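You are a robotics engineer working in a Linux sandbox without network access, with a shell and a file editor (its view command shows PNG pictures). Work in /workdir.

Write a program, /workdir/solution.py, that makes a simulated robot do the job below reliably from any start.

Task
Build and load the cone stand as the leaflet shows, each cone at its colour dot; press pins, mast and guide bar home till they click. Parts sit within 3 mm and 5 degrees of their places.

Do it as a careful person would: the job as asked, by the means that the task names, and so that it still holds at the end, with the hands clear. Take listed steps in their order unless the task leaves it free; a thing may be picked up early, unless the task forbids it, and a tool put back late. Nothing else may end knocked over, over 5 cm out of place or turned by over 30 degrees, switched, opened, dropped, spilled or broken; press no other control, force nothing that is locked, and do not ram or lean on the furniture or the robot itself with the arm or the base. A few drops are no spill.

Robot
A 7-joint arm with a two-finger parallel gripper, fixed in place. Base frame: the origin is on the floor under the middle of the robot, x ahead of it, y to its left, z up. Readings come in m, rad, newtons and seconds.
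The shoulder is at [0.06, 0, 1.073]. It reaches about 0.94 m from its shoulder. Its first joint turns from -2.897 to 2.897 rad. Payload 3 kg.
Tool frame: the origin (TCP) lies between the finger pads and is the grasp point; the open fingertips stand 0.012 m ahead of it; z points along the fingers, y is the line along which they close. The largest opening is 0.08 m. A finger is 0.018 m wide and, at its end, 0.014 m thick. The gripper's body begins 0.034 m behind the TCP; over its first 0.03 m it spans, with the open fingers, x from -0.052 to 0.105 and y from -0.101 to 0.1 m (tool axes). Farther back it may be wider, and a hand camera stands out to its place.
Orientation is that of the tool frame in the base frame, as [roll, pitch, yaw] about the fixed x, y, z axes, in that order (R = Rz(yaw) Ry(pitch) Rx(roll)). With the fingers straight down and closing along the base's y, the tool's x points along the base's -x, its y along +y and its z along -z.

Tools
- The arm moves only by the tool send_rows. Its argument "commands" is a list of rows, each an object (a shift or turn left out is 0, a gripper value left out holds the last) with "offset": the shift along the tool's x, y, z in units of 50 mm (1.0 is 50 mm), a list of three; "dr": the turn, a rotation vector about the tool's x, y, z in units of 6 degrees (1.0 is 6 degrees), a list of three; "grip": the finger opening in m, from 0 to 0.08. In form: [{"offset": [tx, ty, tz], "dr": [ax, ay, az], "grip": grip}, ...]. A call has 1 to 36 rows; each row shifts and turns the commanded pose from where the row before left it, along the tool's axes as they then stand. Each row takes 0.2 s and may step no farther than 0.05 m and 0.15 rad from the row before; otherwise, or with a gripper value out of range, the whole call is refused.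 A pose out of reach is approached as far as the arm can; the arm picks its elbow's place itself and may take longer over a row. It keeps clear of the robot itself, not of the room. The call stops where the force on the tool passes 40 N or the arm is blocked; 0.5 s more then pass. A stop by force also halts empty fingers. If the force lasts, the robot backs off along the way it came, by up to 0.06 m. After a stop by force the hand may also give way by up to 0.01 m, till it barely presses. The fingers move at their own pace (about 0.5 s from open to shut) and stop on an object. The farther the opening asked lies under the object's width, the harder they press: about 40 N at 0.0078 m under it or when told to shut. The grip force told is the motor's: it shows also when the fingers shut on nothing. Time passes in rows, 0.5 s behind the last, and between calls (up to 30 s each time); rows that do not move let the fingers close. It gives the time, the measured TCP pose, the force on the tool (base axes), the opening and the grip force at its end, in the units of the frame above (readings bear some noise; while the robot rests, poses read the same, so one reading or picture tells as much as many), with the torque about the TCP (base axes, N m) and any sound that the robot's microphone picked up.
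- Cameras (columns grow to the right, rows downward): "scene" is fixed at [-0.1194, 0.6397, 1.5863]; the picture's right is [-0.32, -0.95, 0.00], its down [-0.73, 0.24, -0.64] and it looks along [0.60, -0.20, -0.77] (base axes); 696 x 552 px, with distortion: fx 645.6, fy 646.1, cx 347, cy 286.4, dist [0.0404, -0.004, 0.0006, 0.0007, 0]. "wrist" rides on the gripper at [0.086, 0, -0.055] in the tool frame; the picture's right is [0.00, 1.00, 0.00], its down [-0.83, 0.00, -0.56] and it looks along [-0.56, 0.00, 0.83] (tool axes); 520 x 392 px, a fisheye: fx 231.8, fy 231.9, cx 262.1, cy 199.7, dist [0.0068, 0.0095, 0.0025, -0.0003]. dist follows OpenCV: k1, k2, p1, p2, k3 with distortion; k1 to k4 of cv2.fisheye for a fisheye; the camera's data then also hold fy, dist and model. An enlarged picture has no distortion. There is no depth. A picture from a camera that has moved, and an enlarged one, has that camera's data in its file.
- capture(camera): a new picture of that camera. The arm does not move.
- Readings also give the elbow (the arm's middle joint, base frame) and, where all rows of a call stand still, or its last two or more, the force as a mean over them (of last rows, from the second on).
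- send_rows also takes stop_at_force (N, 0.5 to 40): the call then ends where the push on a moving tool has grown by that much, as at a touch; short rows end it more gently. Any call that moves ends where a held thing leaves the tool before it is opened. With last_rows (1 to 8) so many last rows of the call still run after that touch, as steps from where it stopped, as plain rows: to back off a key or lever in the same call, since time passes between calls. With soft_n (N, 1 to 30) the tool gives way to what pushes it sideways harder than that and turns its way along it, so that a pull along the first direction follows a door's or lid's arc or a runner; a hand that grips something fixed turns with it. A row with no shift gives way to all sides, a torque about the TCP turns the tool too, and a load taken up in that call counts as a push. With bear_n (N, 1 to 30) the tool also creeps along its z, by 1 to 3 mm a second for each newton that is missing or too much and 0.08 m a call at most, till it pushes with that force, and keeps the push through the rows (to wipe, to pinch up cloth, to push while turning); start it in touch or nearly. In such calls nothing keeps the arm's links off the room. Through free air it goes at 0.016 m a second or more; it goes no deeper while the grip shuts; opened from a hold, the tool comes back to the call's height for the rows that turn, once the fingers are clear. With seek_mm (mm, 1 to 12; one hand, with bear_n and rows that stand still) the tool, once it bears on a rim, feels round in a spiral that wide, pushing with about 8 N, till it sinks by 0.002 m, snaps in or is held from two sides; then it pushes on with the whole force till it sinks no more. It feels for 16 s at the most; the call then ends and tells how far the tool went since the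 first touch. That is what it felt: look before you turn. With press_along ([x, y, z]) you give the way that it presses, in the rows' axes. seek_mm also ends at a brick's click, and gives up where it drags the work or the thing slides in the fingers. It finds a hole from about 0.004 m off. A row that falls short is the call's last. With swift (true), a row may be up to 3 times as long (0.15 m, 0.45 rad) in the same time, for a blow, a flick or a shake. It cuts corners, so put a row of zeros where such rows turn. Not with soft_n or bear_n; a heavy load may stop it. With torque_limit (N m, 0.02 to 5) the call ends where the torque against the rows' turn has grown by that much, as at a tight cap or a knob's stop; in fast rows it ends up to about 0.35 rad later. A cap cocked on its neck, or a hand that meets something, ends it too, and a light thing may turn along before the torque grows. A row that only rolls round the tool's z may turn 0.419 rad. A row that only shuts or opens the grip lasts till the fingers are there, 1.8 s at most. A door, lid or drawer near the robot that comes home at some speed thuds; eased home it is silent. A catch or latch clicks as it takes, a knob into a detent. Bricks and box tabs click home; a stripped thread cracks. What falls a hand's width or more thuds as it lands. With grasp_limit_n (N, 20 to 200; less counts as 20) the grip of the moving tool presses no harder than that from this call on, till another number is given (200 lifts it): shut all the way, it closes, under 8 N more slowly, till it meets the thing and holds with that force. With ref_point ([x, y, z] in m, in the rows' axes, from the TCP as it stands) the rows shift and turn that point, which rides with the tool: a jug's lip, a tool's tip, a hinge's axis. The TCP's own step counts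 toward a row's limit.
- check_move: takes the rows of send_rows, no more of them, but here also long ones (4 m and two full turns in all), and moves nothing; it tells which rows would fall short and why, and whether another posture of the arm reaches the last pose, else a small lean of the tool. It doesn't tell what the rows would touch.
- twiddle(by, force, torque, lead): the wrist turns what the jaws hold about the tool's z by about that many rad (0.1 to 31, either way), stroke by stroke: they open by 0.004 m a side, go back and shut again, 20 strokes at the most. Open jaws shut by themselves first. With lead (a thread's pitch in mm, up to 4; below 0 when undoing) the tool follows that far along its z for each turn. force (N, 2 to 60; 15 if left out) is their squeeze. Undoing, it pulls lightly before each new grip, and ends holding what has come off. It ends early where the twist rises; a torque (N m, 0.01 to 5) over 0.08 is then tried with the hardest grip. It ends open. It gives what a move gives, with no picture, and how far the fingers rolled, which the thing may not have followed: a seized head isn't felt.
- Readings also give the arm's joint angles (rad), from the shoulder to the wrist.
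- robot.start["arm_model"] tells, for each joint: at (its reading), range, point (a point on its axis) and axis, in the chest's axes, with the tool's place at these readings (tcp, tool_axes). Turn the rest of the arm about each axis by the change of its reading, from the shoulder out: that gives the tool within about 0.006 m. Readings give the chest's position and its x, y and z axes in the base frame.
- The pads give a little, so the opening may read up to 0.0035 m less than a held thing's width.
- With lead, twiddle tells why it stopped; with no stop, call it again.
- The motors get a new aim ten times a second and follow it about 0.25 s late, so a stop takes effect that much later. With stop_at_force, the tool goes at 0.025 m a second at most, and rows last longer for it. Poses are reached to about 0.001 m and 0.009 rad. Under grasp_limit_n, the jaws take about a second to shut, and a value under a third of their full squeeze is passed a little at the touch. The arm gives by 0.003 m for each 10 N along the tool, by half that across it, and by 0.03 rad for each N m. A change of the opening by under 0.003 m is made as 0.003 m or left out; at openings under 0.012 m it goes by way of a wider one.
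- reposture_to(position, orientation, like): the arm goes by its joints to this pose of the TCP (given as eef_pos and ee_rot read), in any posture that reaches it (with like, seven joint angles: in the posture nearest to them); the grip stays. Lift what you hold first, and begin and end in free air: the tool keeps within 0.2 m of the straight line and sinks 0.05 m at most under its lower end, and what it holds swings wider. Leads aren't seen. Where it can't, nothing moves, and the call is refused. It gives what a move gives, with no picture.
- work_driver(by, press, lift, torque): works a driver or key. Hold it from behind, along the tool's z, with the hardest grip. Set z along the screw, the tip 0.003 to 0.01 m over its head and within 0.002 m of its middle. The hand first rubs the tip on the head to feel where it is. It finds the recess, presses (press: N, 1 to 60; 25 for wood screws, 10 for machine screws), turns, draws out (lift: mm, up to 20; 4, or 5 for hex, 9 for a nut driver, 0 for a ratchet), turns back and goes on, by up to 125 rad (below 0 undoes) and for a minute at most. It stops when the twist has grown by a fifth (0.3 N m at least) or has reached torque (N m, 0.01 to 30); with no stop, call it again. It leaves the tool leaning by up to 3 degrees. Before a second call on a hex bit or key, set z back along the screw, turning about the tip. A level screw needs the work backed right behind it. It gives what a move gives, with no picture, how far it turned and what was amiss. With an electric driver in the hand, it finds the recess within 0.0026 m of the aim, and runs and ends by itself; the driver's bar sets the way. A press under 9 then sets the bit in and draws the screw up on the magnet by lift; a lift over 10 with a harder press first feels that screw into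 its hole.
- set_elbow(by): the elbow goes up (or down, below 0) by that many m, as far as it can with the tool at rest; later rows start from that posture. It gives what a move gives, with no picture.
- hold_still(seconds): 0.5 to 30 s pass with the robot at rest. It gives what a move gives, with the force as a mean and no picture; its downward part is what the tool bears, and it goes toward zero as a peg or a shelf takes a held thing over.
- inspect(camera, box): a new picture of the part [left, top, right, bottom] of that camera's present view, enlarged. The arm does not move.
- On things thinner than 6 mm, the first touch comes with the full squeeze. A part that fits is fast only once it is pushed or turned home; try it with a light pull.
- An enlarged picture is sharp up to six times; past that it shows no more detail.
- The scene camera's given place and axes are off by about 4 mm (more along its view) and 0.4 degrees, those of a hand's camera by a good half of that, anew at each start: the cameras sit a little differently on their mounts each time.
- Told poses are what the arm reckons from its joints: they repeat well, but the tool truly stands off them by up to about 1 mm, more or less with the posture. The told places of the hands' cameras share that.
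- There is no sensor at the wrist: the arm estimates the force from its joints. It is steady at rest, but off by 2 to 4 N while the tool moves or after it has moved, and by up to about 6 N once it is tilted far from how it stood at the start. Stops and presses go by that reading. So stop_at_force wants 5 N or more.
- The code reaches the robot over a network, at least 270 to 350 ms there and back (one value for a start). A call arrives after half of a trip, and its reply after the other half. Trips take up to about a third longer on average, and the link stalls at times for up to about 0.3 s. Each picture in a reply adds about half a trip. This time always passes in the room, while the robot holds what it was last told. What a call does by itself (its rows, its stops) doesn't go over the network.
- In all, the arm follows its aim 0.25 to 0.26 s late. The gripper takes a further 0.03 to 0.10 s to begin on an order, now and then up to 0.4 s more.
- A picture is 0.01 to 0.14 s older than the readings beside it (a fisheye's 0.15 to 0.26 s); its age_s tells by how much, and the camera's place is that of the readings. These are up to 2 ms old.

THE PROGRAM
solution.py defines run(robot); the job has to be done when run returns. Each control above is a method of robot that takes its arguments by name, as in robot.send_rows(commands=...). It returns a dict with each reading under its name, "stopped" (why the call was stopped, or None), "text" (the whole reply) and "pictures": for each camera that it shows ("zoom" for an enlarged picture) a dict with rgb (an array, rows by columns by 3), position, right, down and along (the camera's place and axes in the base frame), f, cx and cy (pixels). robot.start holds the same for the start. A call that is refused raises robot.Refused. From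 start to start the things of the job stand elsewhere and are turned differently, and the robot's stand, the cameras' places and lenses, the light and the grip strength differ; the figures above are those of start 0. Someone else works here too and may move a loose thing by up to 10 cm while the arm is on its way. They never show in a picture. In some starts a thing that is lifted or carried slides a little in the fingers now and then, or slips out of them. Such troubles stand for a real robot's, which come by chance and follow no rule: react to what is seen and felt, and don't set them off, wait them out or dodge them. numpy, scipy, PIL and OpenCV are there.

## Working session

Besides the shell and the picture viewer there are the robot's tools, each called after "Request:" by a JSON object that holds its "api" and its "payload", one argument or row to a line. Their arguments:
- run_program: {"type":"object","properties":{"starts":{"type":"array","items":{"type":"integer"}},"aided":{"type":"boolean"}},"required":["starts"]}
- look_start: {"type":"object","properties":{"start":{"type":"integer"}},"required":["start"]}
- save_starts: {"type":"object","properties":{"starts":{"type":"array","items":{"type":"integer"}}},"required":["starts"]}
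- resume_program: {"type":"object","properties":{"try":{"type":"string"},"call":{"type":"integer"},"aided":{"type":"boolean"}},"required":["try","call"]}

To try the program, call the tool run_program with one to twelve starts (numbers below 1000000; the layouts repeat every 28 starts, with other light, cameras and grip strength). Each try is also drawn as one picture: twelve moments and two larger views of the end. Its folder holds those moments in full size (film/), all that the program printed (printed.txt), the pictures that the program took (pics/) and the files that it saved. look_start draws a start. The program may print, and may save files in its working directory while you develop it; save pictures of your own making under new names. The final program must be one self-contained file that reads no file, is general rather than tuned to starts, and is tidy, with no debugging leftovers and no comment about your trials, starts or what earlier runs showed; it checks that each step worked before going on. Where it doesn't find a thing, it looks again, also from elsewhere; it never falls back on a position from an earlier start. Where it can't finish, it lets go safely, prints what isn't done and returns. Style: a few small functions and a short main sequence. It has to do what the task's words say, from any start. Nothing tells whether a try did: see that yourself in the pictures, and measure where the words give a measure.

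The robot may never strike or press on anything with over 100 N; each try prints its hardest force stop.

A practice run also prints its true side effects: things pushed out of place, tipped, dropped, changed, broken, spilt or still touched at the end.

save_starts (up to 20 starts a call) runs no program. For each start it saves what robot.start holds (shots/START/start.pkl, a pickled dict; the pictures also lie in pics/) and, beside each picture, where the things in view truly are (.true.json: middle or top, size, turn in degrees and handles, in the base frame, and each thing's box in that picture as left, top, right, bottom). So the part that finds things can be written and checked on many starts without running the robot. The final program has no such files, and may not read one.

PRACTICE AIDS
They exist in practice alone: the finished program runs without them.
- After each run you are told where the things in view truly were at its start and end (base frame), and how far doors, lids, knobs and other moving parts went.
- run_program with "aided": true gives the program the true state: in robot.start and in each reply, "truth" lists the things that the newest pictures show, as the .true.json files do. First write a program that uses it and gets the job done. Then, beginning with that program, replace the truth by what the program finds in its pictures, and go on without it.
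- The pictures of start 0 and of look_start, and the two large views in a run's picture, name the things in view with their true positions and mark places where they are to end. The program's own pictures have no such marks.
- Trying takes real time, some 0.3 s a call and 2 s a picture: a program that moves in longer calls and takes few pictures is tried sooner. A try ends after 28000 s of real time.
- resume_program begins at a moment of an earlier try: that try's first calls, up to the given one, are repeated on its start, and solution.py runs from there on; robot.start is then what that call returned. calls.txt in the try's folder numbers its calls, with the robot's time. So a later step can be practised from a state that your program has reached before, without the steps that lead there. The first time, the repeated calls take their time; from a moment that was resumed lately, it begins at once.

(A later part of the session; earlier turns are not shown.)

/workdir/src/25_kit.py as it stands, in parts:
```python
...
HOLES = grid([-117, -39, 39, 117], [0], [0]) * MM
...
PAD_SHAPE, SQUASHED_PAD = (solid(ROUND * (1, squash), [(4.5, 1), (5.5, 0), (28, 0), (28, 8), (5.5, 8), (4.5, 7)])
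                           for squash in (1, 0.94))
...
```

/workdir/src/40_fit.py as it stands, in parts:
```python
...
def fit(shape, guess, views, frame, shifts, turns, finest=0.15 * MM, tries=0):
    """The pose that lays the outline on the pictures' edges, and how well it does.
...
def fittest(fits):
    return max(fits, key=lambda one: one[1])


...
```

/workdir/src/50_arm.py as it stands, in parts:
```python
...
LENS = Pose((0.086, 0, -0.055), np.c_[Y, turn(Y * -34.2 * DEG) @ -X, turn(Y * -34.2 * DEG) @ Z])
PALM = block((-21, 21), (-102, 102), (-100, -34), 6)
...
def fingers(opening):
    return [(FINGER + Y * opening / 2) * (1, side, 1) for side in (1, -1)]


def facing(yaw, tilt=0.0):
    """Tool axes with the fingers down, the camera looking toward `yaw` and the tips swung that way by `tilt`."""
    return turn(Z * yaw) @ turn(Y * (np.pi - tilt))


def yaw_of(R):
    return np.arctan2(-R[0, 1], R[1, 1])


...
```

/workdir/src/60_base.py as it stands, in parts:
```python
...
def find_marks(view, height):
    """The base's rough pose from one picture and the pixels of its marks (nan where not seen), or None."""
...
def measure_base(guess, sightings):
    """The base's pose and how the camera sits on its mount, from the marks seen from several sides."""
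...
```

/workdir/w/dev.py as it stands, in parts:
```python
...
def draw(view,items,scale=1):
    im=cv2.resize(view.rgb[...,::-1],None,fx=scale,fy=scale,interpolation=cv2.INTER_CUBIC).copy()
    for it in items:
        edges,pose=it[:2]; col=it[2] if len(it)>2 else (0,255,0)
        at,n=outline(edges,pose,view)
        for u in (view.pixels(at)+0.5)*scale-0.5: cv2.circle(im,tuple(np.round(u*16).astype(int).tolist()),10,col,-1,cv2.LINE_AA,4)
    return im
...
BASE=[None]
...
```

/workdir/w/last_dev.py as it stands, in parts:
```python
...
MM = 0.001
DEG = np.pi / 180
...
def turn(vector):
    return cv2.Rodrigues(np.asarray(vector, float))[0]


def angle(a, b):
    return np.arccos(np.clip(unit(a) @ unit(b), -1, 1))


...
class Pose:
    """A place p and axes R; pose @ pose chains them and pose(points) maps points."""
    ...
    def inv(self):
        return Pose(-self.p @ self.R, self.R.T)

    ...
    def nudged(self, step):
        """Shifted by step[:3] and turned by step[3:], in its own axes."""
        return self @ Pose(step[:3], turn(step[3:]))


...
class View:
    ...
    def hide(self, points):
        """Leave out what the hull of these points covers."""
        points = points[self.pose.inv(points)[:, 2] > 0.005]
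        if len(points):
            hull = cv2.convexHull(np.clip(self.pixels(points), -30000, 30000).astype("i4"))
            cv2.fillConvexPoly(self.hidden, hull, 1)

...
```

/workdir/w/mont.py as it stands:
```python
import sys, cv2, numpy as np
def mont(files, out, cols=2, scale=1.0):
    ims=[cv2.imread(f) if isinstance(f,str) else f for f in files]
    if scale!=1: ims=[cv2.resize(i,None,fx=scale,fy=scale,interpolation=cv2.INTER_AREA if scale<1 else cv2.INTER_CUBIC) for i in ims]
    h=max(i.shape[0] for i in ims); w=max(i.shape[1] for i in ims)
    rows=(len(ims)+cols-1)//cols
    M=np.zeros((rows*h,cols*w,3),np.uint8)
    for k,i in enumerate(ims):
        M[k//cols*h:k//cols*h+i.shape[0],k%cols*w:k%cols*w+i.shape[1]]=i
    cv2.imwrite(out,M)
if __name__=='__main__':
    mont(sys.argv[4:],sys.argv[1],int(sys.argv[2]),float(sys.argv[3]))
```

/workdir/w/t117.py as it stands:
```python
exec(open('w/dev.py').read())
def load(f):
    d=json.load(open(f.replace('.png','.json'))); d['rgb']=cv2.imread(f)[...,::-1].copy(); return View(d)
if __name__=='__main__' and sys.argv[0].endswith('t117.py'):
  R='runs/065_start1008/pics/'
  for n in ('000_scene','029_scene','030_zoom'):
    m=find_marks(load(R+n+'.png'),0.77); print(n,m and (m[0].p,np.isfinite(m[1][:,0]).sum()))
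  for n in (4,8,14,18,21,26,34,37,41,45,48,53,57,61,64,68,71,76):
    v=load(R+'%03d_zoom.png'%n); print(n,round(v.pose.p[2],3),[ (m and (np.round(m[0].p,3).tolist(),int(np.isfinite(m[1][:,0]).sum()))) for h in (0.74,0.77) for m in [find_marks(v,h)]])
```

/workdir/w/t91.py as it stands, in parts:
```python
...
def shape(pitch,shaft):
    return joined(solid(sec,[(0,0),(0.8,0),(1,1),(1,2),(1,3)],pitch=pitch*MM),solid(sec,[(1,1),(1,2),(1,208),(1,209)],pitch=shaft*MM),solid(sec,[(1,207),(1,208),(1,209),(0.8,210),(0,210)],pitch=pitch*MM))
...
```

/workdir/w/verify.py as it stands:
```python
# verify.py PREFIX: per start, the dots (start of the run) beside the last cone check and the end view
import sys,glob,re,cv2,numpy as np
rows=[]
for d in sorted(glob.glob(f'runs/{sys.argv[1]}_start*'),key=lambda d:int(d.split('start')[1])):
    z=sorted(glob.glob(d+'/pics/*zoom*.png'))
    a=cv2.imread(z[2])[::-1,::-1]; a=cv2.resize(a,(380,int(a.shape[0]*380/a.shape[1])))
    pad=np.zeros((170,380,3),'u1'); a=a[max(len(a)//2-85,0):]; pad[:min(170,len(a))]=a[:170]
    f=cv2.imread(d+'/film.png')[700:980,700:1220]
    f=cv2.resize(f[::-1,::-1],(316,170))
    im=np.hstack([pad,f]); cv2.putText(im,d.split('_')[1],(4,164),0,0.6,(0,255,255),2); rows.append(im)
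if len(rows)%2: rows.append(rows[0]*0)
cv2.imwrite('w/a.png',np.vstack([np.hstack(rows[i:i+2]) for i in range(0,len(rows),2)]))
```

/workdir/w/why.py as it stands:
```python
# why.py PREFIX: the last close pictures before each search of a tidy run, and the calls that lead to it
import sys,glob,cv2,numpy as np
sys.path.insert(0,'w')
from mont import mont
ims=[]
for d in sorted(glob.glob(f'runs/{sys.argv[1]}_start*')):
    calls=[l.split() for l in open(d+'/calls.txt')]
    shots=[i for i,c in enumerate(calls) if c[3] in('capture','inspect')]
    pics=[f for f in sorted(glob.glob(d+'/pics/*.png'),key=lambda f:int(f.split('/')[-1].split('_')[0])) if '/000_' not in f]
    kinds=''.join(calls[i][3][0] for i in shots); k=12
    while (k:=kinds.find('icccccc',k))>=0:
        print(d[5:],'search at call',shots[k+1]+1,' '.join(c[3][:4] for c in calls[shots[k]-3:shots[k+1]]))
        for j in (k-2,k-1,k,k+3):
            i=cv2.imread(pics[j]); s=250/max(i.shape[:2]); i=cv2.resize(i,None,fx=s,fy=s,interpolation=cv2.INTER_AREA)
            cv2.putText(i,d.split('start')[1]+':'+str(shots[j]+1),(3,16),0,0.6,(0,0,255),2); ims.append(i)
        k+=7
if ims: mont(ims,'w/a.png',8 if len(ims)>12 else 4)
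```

View /workdir/w/a.png

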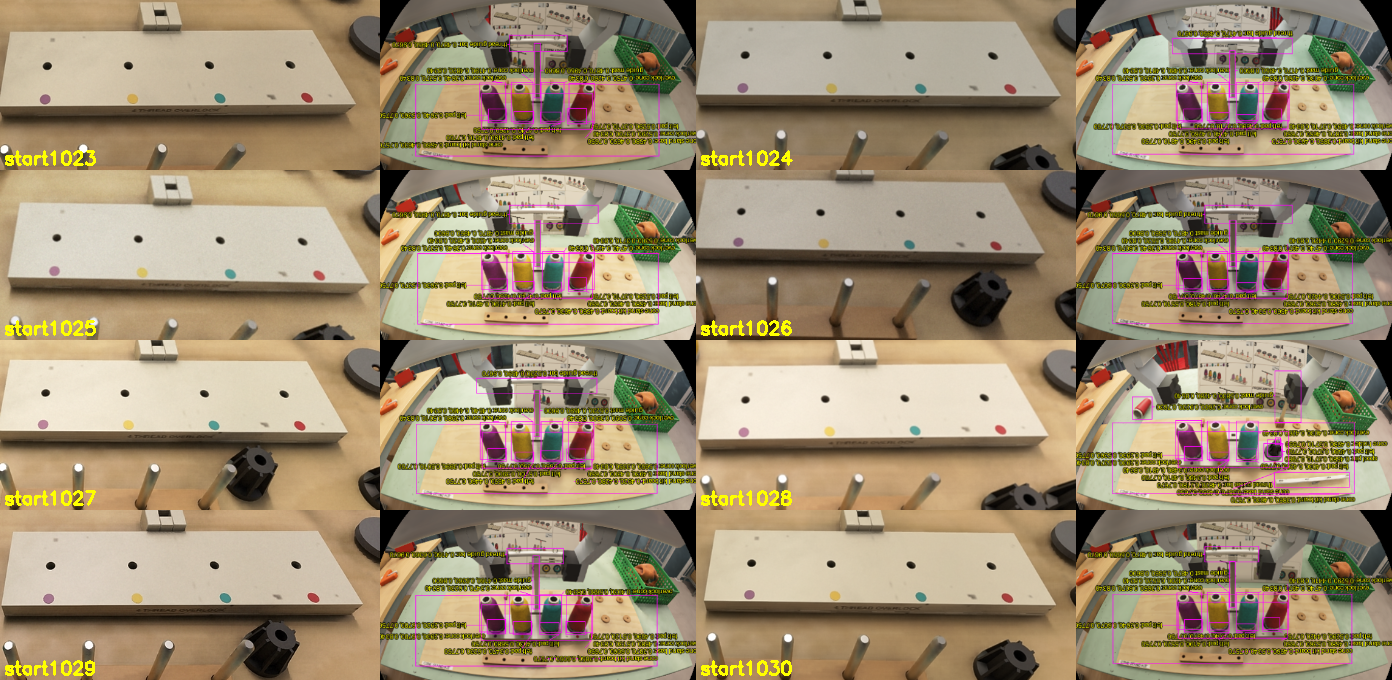

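Request:
{"api": "run_program", "payload": {
  "starts": [1031,1033,1034,1035,1060,1036,1037,1038]
}}

```text
start 1031: the program ran to its end; ended at 656 s after 337 calls; force stops 0; side effects: none; picture: runs/068_start1031/film.png
truly, at the start (base frame, m): felt pad middle [0.562, 0.449, 0.76], turned -45.0 degrees; cone holder middle [0.465, 0.32, 0.769], turned -79.0 degrees; overlock cone middle [0.033, 0.756, 0.804], turned -173.0 degrees; felt pad middle [0.627, 0.384, 0.76], turned -45.0 degrees; cone holder middle [0.275, 0.405, 0.769], turned 121.0 degrees; overlock cone middle [0.163, 0.682, 0.804], turned 107.0 degrees; felt pad middle [0.498, 0.385, 0.76], turned -45.0 degrees; cone holder middle [0.359, 0.324, 0.769], turned 137.0 degrees; overlock cone middle [0.025, 0.609, 0.804], turned -33.0 degrees; felt pad middle [0.564, 0.32, 0.76], turned -45.0 degrees; cone holder middle [0.484, 0.128, 0.764], turned -137.0 degrees; overlock cone middle [0.131, 0.821, 0.804], turned -150.0 degrees; spool pin middle [0.138, 0.548, 0.791], turned -45.0 degrees; spool pin middle [0.173, 0.513, 0.791], turned -45.0 degrees; spool pin middle [0.209, 0.477, 0.791], turned -45.0 degrees; spool pin middle [0.244, 0.442, 0.791], turned -45.0 degrees
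truly, at the end (base frame, m): felt pad middle [0.387, 0.441, 0.775], turned 54.0 degrees; overlock cone middle [0.222, 0.607, 0.834], turned 173.0 degrees; felt pad middle [0.332, 0.497, 0.775], turned 27.0 degrees; overlock cone middle [0.278, 0.552, 0.834], turned 113.0 degrees; felt pad middle [0.276, 0.551, 0.775], turned -5.0 degrees; overlock cone middle [0.333, 0.496, 0.834], turned -67.0 degrees; felt pad middle [0.222, 0.606, 0.775], turned 7.0 degrees; overlock cone middle [0.387, 0.441, 0.834], turned -141.0 degrees; guide mast middle [0.346, 0.565, 0.86], turned -45.0 degrees; thread guide bar middle [0.346, 0.565, 0.967], turned -45.0 degrees; cone stand base middle [0.316, 0.536, 0.765], turned -45.0 degrees; cone stand kit board middle [0.315, 0.534, 0.757], turned -45.0 degrees
The stand is built and loaded.

start 1033: the program ran to its end; ended at 685 s after 352 calls; force stops 0; side effects: none; picture: runs/068_start1033/film.png
truly, at the start (base frame, m): felt pad middle [0.633, 0.378, 0.76], turned -45.0 degrees; cone holder middle [0.599, 0.472, 0.769], turned 123.0 degrees; overlock cone middle [0.124, 0.627, 0.804], turned -137.0 degrees; felt pad middle [0.698, 0.313, 0.76], turned -45.0 degrees; cone holder middle [0.463, 0.219, 0.769], turned -110.0 degrees; overlock cone middle [0.208, 0.662, 0.804], turned 163.0 degrees; felt pad middle [0.569, 0.315, 0.76], turned -45.0 degrees; cone holder middle [0.566, 0.219, 0.769], turned -113.0 degrees; overlock cone middle [0.117, 0.521, 0.804], turned 177.0 degrees; felt pad middle [0.634, 0.25, 0.76], turned -45.0 degrees; cone holder middle [0.337, 0.32, 0.769], turned 180.0 degrees; overlock cone middle [0.181, 0.779, 0.804], turned 138.0 degrees; spool pin middle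 [0.209, 0.477, 0.791], turned -45.0 degrees; spool pin middle [0.244, 0.442, 0.791], turned -45.0 degrees; spool pin middle [0.279, 0.407, 0.791], turned -45.0 degrees; spool pin middle [0.315, 0.371, 0.791], turned -45.0 degrees
truly, at the end (base frame, m): felt pad middle [0.458, 0.37, 0.775], turned -7.0 degrees; overlock cone middle [0.293, 0.536, 0.834], turned -136.0 degrees; felt pad middle [0.404, 0.426, 0.775], turned 17.0 degrees; overlock cone middle [0.349, 0.48, 0.834], turned 145.0 degrees; felt pad middle [0.348, 0.481, 0.775], turned 4.0 degrees; overlock cone middle [0.404, 0.426, 0.834], turned -173.0 degrees; felt pad middle [0.293, 0.536, 0.775], turned 19.0 degrees; overlock cone middle [0.459, 0.371, 0.834], turned 62.0 degrees; guide mast middle [0.417, 0.494, 0.86], turned 136.0 degrees; thread guide bar middle [0.417, 0.494, 0.967], turned -44.0 degrees; cone stand base middle [0.387, 0.465, 0.765], turned -45.0 degrees; cone stand kit board middle [0.385, 0.463, 0.757], turned -45.0 degrees
The stand is built and loaded.

start 1034: the program ran to its end; ended at 683 s after 341 calls; force stops 0; side effects: none; picture: runs/068_start1034/film.png
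truly, at the start (base frame, m): felt pad middle [0.704, 0.378, 0.76], turned -45.0 degrees; cone holder middle [0.445, 0.311, 0.769], turned -45.0 degrees; overlock cone middle [0.179, 0.64, 0.804], turned 133.0 degrees; felt pad middle [0.769, 0.313, 0.76], turned -45.0 degrees; cone holder middle [0.559, 0.271, 0.769], turned -49.0 degrees; overlock cone middle [0.358, 0.769, 0.804], turned -88.0 degrees; felt pad middle [0.64, 0.315, 0.76], turned -45.0 degrees; cone holder middle [0.601, 0.235, 0.769], turned -91.0 degrees; overlock cone middle [0.269, 0.595, 0.804], turned -72.0 degrees; felt pad middle [0.705, 0.25, 0.76], turned -45.0 degrees; cone holder middle [0.649, 0.163, 0.769], turned 173.0 degrees; overlock cone middle [0.214, 0.733, 0.804], turned -79.0 degrees; spool pin middle [0.279, 0.477, 0.791], turned -45.0 degrees; spool pin middle [0.315, 0.442, 0.791], turned -45.0 degrees; spool pin middle [0.35, 0.407, 0.791], turned -45.0 degrees; spool pin middle [0.385, 0.371, 0.791], turned -45.0 degrees
truly, at the end (base frame, m): felt pad middle [0.53, 0.371, 0.775], turned -79.0 degrees; overlock cone middle [0.365, 0.537, 0.834], turned 114.0 degrees; felt pad middle [0.474, 0.426, 0.775], turned -58.0 degrees; overlock cone middle [0.42, 0.482, 0.834], turned -61.0 degrees; felt pad middle [0.419, 0.481, 0.775], turned -7.0 degrees; overlock cone middle [0.475, 0.426, 0.834], turned -77.0 degrees; felt pad middle [0.365, 0.536, 0.775], turned 26.0 degrees; overlock cone middle [0.53, 0.37, 0.834], turned -119.0 degrees; guide mast middle [0.488, 0.495, 0.86], turned 135.0 degrees; thread guide bar middle [0.488, 0.495, 0.967], turned -45.0 degrees; cone stand base middle [0.459, 0.465, 0.765], turned -45.0 degrees; cone stand kit board middle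 [0.456, 0.463, 0.757], turned -45.0 degrees
The stand is built and loaded.

start 1035: the program ran to its end; ended at 863 s after 456 calls; force stops 1, the hardest at 40 N; side effects: none; picture: runs/068_start1035/film.png
truly, at the start (base frame, m): felt pad middle [0.703, 0.378, 0.76], turned -45.0 degrees; cone holder middle [0.513, 0.248, 0.769], turned -173.0 degrees; overlock cone middle [0.112, 0.638, 0.804], turned 49.0 degrees; felt pad middle [0.769, 0.313, 0.76], turned -45.0 degrees; cone holder middle [0.773, 0.415, 0.76], turned -153.0 degrees; overlock cone middle [0.332, 0.672, 0.804], turned -45.0 degrees; felt pad middle [0.64, 0.315, 0.76], turned -45.0 degrees; cone holder middle [0.589, 0.224, 0.769], turned 60.0 degrees; overlock cone middle [0.278, 0.61, 0.804], turned -89.0 degrees; felt pad middle [0.705, 0.25, 0.76], turned -45.0 degrees; cone holder middle [0.687, 0.171, 0.769], turned 164.0 degrees; overlock cone middle [0.311, 0.762, 0.804], turned 102.0 degrees; spool pin middle [0.279, 0.477, 0.791], turned -45.0 degrees; spool pin middle [0.315, 0.442, 0.791], turned -45.0 degrees; spool pin middle [0.35, 0.407, 0.791], turned -45.0 degrees; spool pin middle [0.385, 0.371, 0.791], turned -45.0 degrees
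truly, at the end (base frame, m): felt pad middle [0.529, 0.371, 0.775], turned -60.0 degrees; overlock cone middle [0.364, 0.537, 0.834], turned 23.0 degrees; felt pad middle [0.474, 0.426, 0.775], turned -88.0 degrees; overlock cone middle [0.419, 0.482, 0.834], turned -28.0 degrees; felt pad middle [0.419, 0.481, 0.775], turned -6.0 degrees; overlock cone middle [0.474, 0.426, 0.834], turned -123.0 degrees; felt pad middle [0.364, 0.537, 0.775], turned 16.0 degrees; overlock cone middle [0.529, 0.371, 0.834], turned 112.0 degrees; guide mast middle [0.487, 0.495, 0.86], turned 135.0 degrees; thread guide bar middle [0.487, 0.495, 0.967], turned -45.0 degrees; cone stand base middle [0.458, 0.465, 0.765], turned -45.0 degrees; cone stand kit board middle [0.456, 0.463, 0.757], turned -45.0 degrees
The stand is built and loaded.

start 1060: the program ran to its end; ended at 745 s after 388 calls; force stops 0; side effects: none; picture: runs/068_start1060/film.png
truly, at the start (base frame, m): felt pad middle [0.668, 0.484, 0.76], turned -45.0 degrees; cone holder middle [0.561, 0.344, 0.769], turned 114.0 degrees; overlock cone middle [0.206, 0.733, 0.804], turned 148.0 degrees; felt pad middle [0.733, 0.419, 0.76], turned -45.0 degrees; cone holder middle [0.471, 0.389, 0.769], turned 47.0 degrees; overlock cone middle [0.306, 0.76, 0.804], turned 55.0 degrees; felt pad middle [0.605, 0.421, 0.76], turned -45.0 degrees; cone holder middle [0.384, 0.446, 0.769], turned -14.0 degrees; overlock cone middle [0.151, 0.639, 0.804], turned -174.0 degrees; felt pad middle [0.67, 0.356, 0.76], turned -45.0 degrees; cone holder middle [0.613, 0.152, 0.755], turned -143.0 degrees; overlock cone middle [0.194, 0.84, 0.804], turned -118.0 degrees; spool pin middle [0.244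, 0.583, 0.791], turned -45.0 degrees; spool pin middle [0.279, 0.548, 0.791], turned -45.0 degrees; spool pin middle [0.315, 0.513, 0.791], turned -45.0 degrees; spool pin middle [0.35, 0.477, 0.791], turned -45.0 degrees
truly, at the end (base frame, m): felt pad middle [0.495, 0.477, 0.775], turned -105.0 degrees; overlock cone middle [0.329, 0.642, 0.834], turned 140.0 degrees; felt pad middle [0.439, 0.532, 0.775], turned 32.0 degrees; overlock cone middle [0.384, 0.587, 0.834], turned 79.0 degrees; felt pad middle [0.384, 0.587, 0.775], turned -8.0 degrees; overlock cone middle [0.439, 0.532, 0.834], turned 158.0 degrees; felt pad middle [0.328, 0.642, 0.775], turned 19.0 degrees; overlock cone middle [0.494, 0.477, 0.834], turned -115.0 degrees; guide mast middle [0.452, 0.6, 0.86], turned -45.0 degrees; thread guide bar middle [0.452, 0.6, 0.967], turned 135.0 degrees; cone stand base middle [0.423, 0.571, 0.765], turned -45.0 degrees; cone stand kit board middle [0.421, 0.569, 0.757], turned -45.0 degrees
The stand is built and loaded.

start 1036: the program ran to its end; ended at 680 s after 350 calls; force stops 0; side effects: none; picture: runs/068_start1036/film.png
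truly, at the start (base frame, m): felt pad middle [0.739, 0.414, 0.76], turned -45.0 degrees; cone holder middle [0.623, 0.316, 0.769], turned -141.0 degrees; overlock cone middle [0.234, 0.712, 0.804], turned -45.0 degrees; felt pad middle [0.804, 0.349, 0.76], turned -45.0 degrees; cone holder middle [0.537, 0.318, 0.769], turned 0.0 degrees; overlock cone middle [0.366, 0.667, 0.804], turned -132.0 degrees; felt pad middle [0.675, 0.35, 0.76], turned -45.0 degrees; cone holder middle [0.634, 0.25, 0.769], turned -162.0 degrees; overlock cone middle [0.236, 0.584, 0.804], turned 112.0 degrees; felt pad middle [0.74, 0.285, 0.76], turned -45.0 degrees; cone holder middle [0.46, 0.341, 0.769], turned -146.0 degrees; overlock cone middle [0.301, 0.774, 0.804], turned -45.0 degrees; spool pin middle [0.315, 0.513, 0.791], turned -45.0 degrees; spool pin middle [0.35, 0.477, 0.791], turned -45.0 degrees; spool pin middle [0.385, 0.442, 0.791], turned -45.0 degrees; spool pin middle [0.421, 0.407, 0.791], turned -45.0 degrees
truly, at the end (base frame, m): felt pad middle [0.565, 0.406, 0.775], turned -115.0 degrees; overlock cone middle [0.399, 0.571, 0.834], turned -59.0 degrees; felt pad middle [0.51, 0.462, 0.775], turned 24.0 degrees; overlock cone middle [0.456, 0.517, 0.834], turned -107.0 degrees; felt pad middle [0.454, 0.516, 0.775], turned 3.0 degrees; overlock cone middle [0.511, 0.461, 0.834], turned 77.0 degrees; felt pad middle [0.399, 0.571, 0.775], turned 9.0 degrees; overlock cone middle [0.564, 0.406, 0.834], turned -122.0 degrees; guide mast middle [0.523, 0.53, 0.86], turned -45.0 degrees; thread guide bar middle [0.523, 0.53, 0.967], turned -44.0 degrees; cone stand base middle [0.493, 0.5, 0.765], turned -45.0 degrees; cone stand kit board middle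 [0.491, 0.499, 0.757], turned -45.0 degrees
The stand is built and loaded.

start 1037: the program ran to its end; ended at 753 s after 389 calls; force stops 0; side effects: none; picture: runs/068_start1037/film.png
truly, at the start (base frame, m): felt pad middle [0.739, 0.414, 0.76], turned -45.0 degrees; cone holder middle [0.453, 0.374, 0.769], turned -165.0 degrees; overlock cone middle [0.215, 0.735, 0.804], turned -110.0 degrees; felt pad middle [0.804, 0.349, 0.76], turned -45.0 degrees; cone holder middle [0.511, 0.332, 0.769], turned -148.0 degrees; overlock cone middle [0.366, 0.73, 0.804], turned 131.0 degrees; felt pad middle [0.675, 0.35, 0.76], turned -45.0 degrees; cone holder middle [0.632, 0.277, 0.769], turned 80.0 degrees; overlock cone middle [0.318, 0.663, 0.804], turned -136.0 degrees; felt pad middle [0.74, 0.285, 0.76], turned -45.0 degrees; cone holder middle [0.654, 0.155, 0.769], turned 75.0 degrees; overlock cone middle [0.344, 0.853, 0.804], turned -123.0 degrees; spool pin middle [0.315, 0.513, 0.791], turned -45.0 degrees; spool pin middle [0.35, 0.477, 0.791], turned -45.0 degrees; spool pin middle [0.385, 0.442, 0.791], turned -45.0 degrees; spool pin middle [0.421, 0.407, 0.791], turned -45.0 degrees
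truly, at the end (base frame, m): felt pad middle [0.51, 0.461, 0.775], turned 5.0 degrees; overlock cone middle [0.4, 0.571, 0.834], turned -132.0 degrees; felt pad middle [0.565, 0.407, 0.775], turned -154.0 degrees; overlock cone middle [0.454, 0.517, 0.834], turned 147.0 degrees; felt pad middle [0.454, 0.516, 0.775], turned -5.0 degrees; overlock cone middle [0.509, 0.461, 0.834], turned -164.0 degrees; felt pad middle [0.399, 0.572, 0.775], turned 12.0 degrees; overlock cone middle [0.565, 0.406, 0.834], turned -54.0 degrees; guide mast middle [0.523, 0.53, 0.86], turned -45.0 degrees; thread guide bar middle [0.523, 0.53, 0.967], turned -45.0 degrees; cone stand base middle [0.493, 0.5, 0.765], turned -45.0 degrees; cone stand kit board middle [0.492, 0.499, 0.757], turned -45.0 degrees
The stand is built and loaded.

start 1038: the program ran to its end; ended at 673 s after 335 calls; force stops 0; side effects: none; picture: runs/068_start1038/film.png
truly, at the start (base frame, m): felt pad middle [0.633, 0.378, 0.76], turned -45.0 degrees; cone holder middle [0.509, 0.173, 0.769], turned 164.0 degrees; overlock cone middle [0.107, 0.688, 0.804], turned 47.0 degrees; felt pad middle [0.698, 0.313, 0.76], turned -45.0 degrees; cone holder middle [0.489, 0.25, 0.769], turned -46.0 degrees; overlock cone middle [0.25, 0.694, 0.804], turned -168.0 degrees; felt pad middle [0.569, 0.315, 0.76], turned -45.0 degrees; cone holder middle [0.557, 0.228, 0.769], turned -167.0 degrees; overlock cone middle [0.071, 0.581, 0.804], turned -53.0 degrees; felt pad middle [0.634, 0.25, 0.76], turned -45.0 degrees; cone holder middle [0.316, 0.278, 0.764], turned 122.0 degrees; overlock cone middle [0.177, 0.762, 0.804], turned 49.0 degrees; spool pin middle [0.209,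 0.477, 0.791], turned -45.0 degrees; spool pin middle [0.244, 0.442, 0.791], turned -45.0 degrees; spool pin middle [0.279, 0.407, 0.791], turned -45.0 degrees; spool pin middle [0.315, 0.371, 0.791], turned -45.0 degrees
truly, at the end (base frame, m): felt pad middle [0.458, 0.37, 0.775], turned -163.0 degrees; overlock cone middle [0.293, 0.536, 0.834], turned 66.0 degrees; felt pad middle [0.402, 0.426, 0.775], turned 22.0 degrees; overlock cone middle [0.348, 0.482, 0.834], turned 173.0 degrees; felt pad middle [0.347, 0.481, 0.775], turned -10.0 degrees; overlock cone middle [0.404, 0.425, 0.834], turned -60.0 degrees; felt pad middle [0.293, 0.536, 0.775], turned 19.0 degrees; overlock cone middle [0.458, 0.37, 0.834], turned -44.0 degrees; guide mast middle [0.416, 0.494, 0.86], turned 135.0 degrees; thread guide bar middle [0.416, 0.494, 0.967], turned -45.0 degrees; cone stand base middle [0.386, 0.465, 0.765], turned -45.0 degrees; cone stand kit board middle [0.384, 0.464, 0.757], turned -45.0 degrees
The stand is built and loaded.
```

```bash
cd /workdir && python3 w/verify.py 068 && cp w/a.png w/b.png && python3 w/why.py 068; cmp solution.py old/solution_066.py && cmp solution.py runs/068_start1038/solution.py && echo same; grep -nE 'note\(|keep\(|tell\(|truth|traceback|open\(|pickle|start [0-9]' solution.py
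```

```text
068_start1035 search at call 138 send send send insp send
068_start1035 search at call 211 send insp send insp send send
068_start1037 search at call 287 send insp send insp send send
068_start1060 search at call 60 send insp send insp send send send send send
same
```

View /workdir/w/b.png

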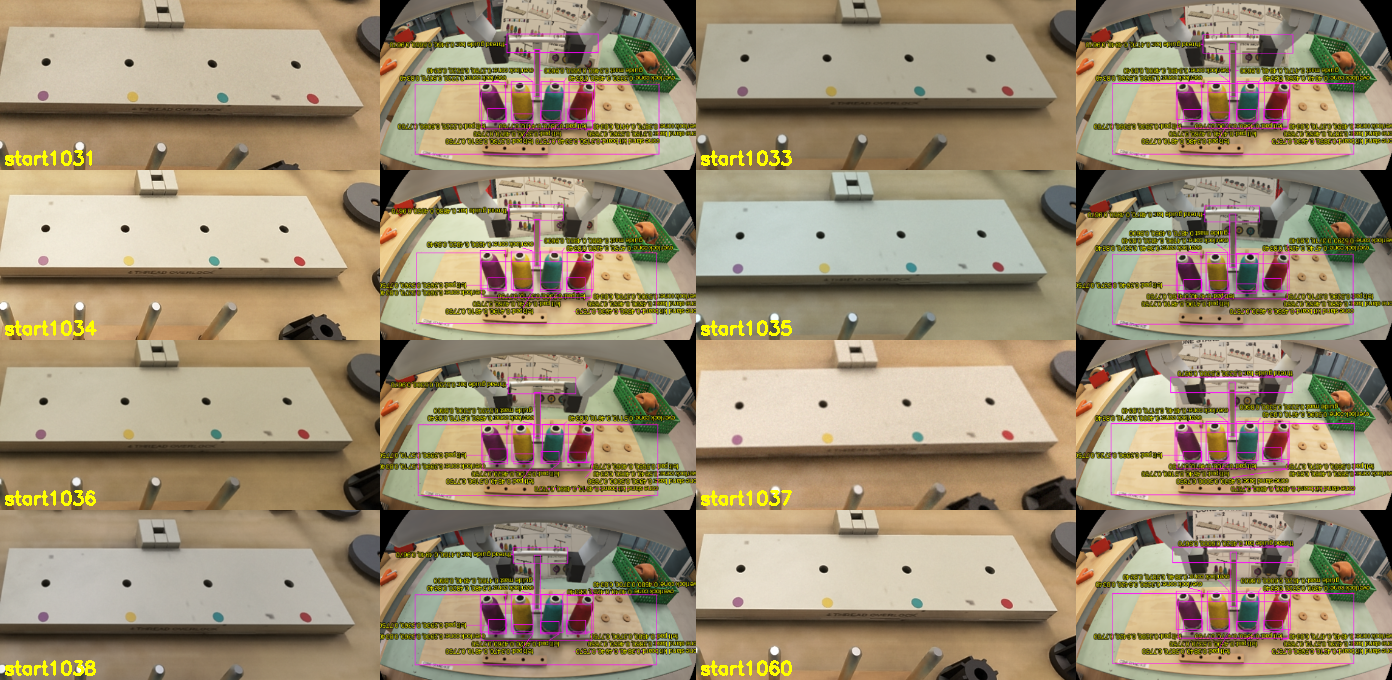

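View /workdir/w/a.png

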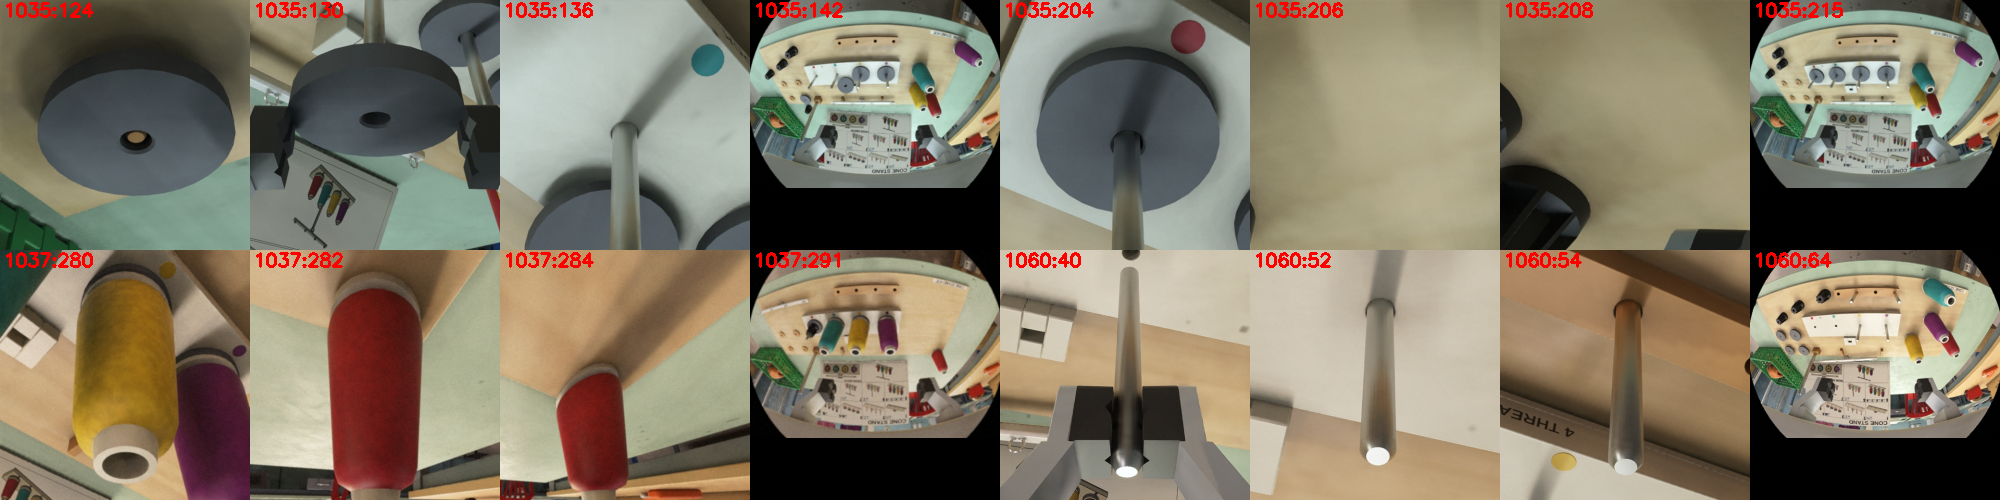

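```bash
cd /workdir && sed -n '122,137p' runs/068_start1035/calls.txt | tr '\n' ';'; echo; cat > w/t119.py <<'E'
exec(open('w/t117.py').read().split("if __name__")[0])
run='runs/068_start1035/'
pics=[f for f in sorted(glob.glob(run+'pics/*.png'),key=lambda f:int(f.split('/')[-1].split('_')[0])) if '/000_' not in f]
calls=[l.split() for l in open(run+'calls.txt')]
P=dict(zip([i+1 for i,c in enumerate(calls) if c[3] in('capture','inspect')],pics))
S=[(v,m[1]) for k in P if k<22 and 'zoom' in P[k] for v in [load(P[k])] for m in [find_marks(v,0.77)] if m]
base,mount,err=measure_base(find_marks(S[2][0],0.77)[0],S); BASE[0]=base
ims=[]
for k in [k for k in P if 90<k<210 and 'zoom' in P[k]]:
    v=load(P[k]); v.pose=v.told.nudged(mount); tool=v.told@LENS.inv
    hole=np.linalg.norm(base.inv(tool.p)[:2]-HOLES[:,:2],axis=1)
    if hole.min()>0.008 or not 0.085<base.inv(tool.p)[2]<0.115 or calls[k][3]!='send_rows': continue
    for b in [PALM,*fingers(0.052)]: v.hide(tool(b))
    fits=[fit(SQUASHED_PAD,Pose(tool.p-Z*dz*MM,facing(yaw_of(tool.R))@turn(Y*np.pi)),[v],tool,(2,0.5,3),(1.5,4,0),tries=6) for dz in (6,10,14,18)]
    p,q=fittest(fits)
    if q<0.35: continue
    print(k,'tilt %.0f'%(angle(tool.axis,-Z)/DEG),'tool',base.inv(tool.p)*1e3,'pad in tool',tool.inv(p(Z*0.009))*1e3,'lean',angle(p.axis,Z)/DEG,round(q,2))
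    im=draw(v,[(SQUASHED_PAD,p)]); ims.append(cv2.resize(im,(480,int(480*im.shape[0]/im.shape[1]))))
mont(ims,'w/a.png',3)
E
python3 w/t119.py
```

```text
122 205.6 s inspect;123 211.8 s send_rows;124 212.1 s inspect;125 213.5 s send_rows;126 215.8 s send_rows;127 218.2 s send_rows;128 219.4 s send_rows;129 225.1 s send_rows;130 225.4 s inspect;131 226.9 s send_rows;132 229.7 s send_rows;133 231.4 s send_rows;134 233.2 s send_rows;135 235.0 s send_rows;136 235.3 s inspect;137 241.2 s send_rows;
100 tilt 1 tool [-118.1292    1.3383   99.7233] pad in tool [-0.7643  0.5464  1.0096] lean 0.7387208043038187 0.62
115 tilt 0 tool [-39.3076   1.6953  99.1709] pad in tool [0.0752 0.4967 0.606 ] lean 0.34359428687439664 0.6
130 tilt 9 tool [37.9351  1.9336 99.2354] pad in tool [1.1987 0.4376 7.2143] lean 2.5940212850290463 0.57
182 tilt 21 tool [ 40.1024   2.3723 104.1523] pad in tool [-0.3769  0.4979  5.6887] lean 0.7635643626675834 0.62
197 tilt 9 tool [116.9284   2.2767  98.513 ] pad in tool [0.3882 0.507  0.0899] lean 1.0377272657540502 0.55
```

View /workdir/w/a.png

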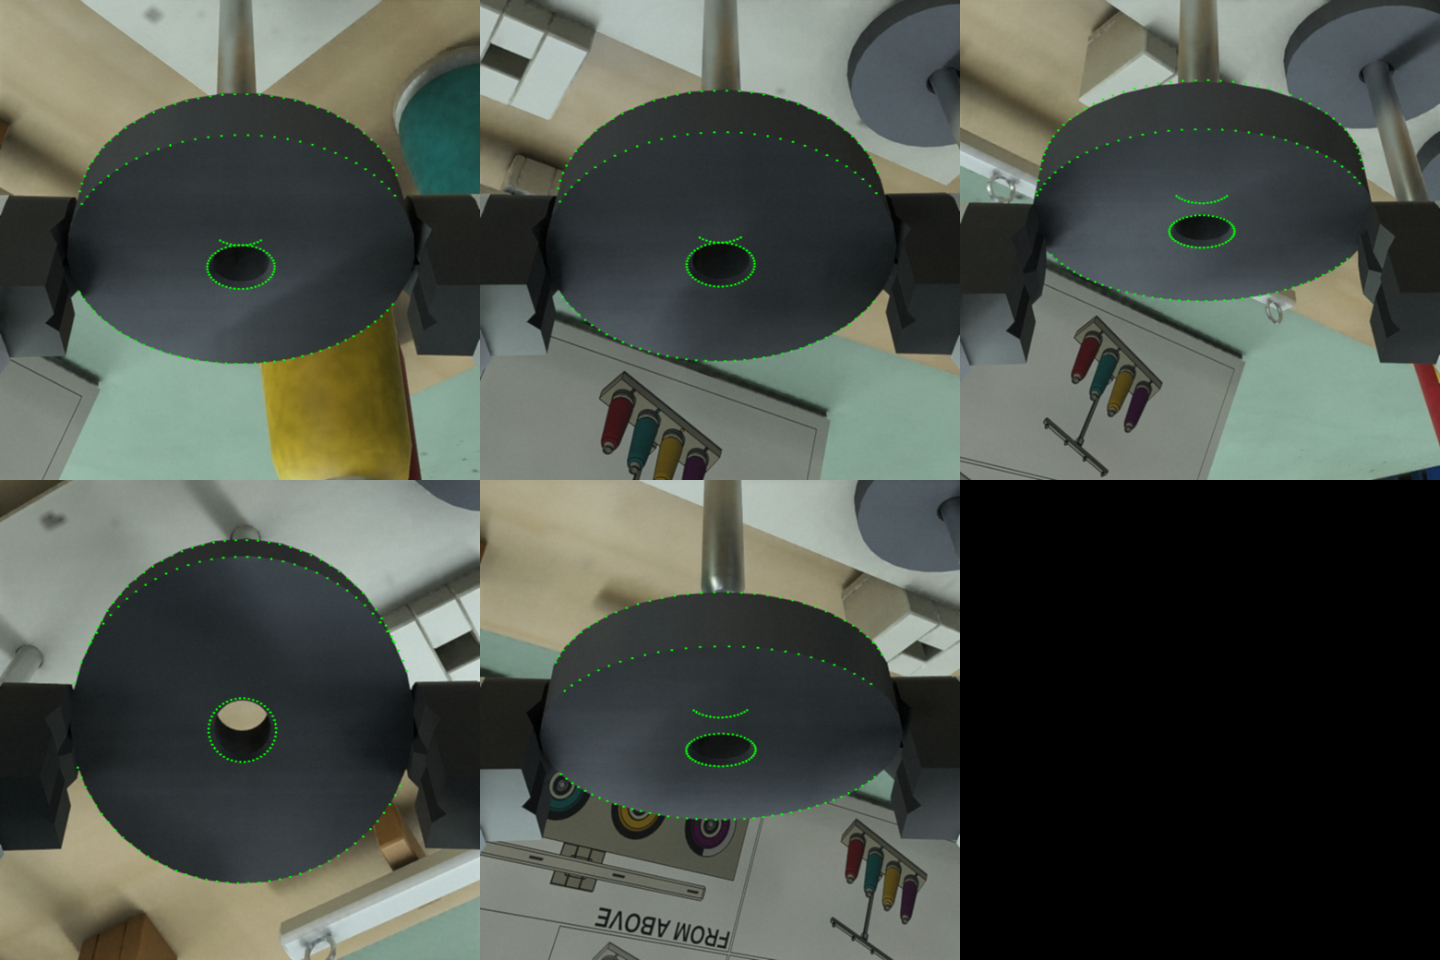

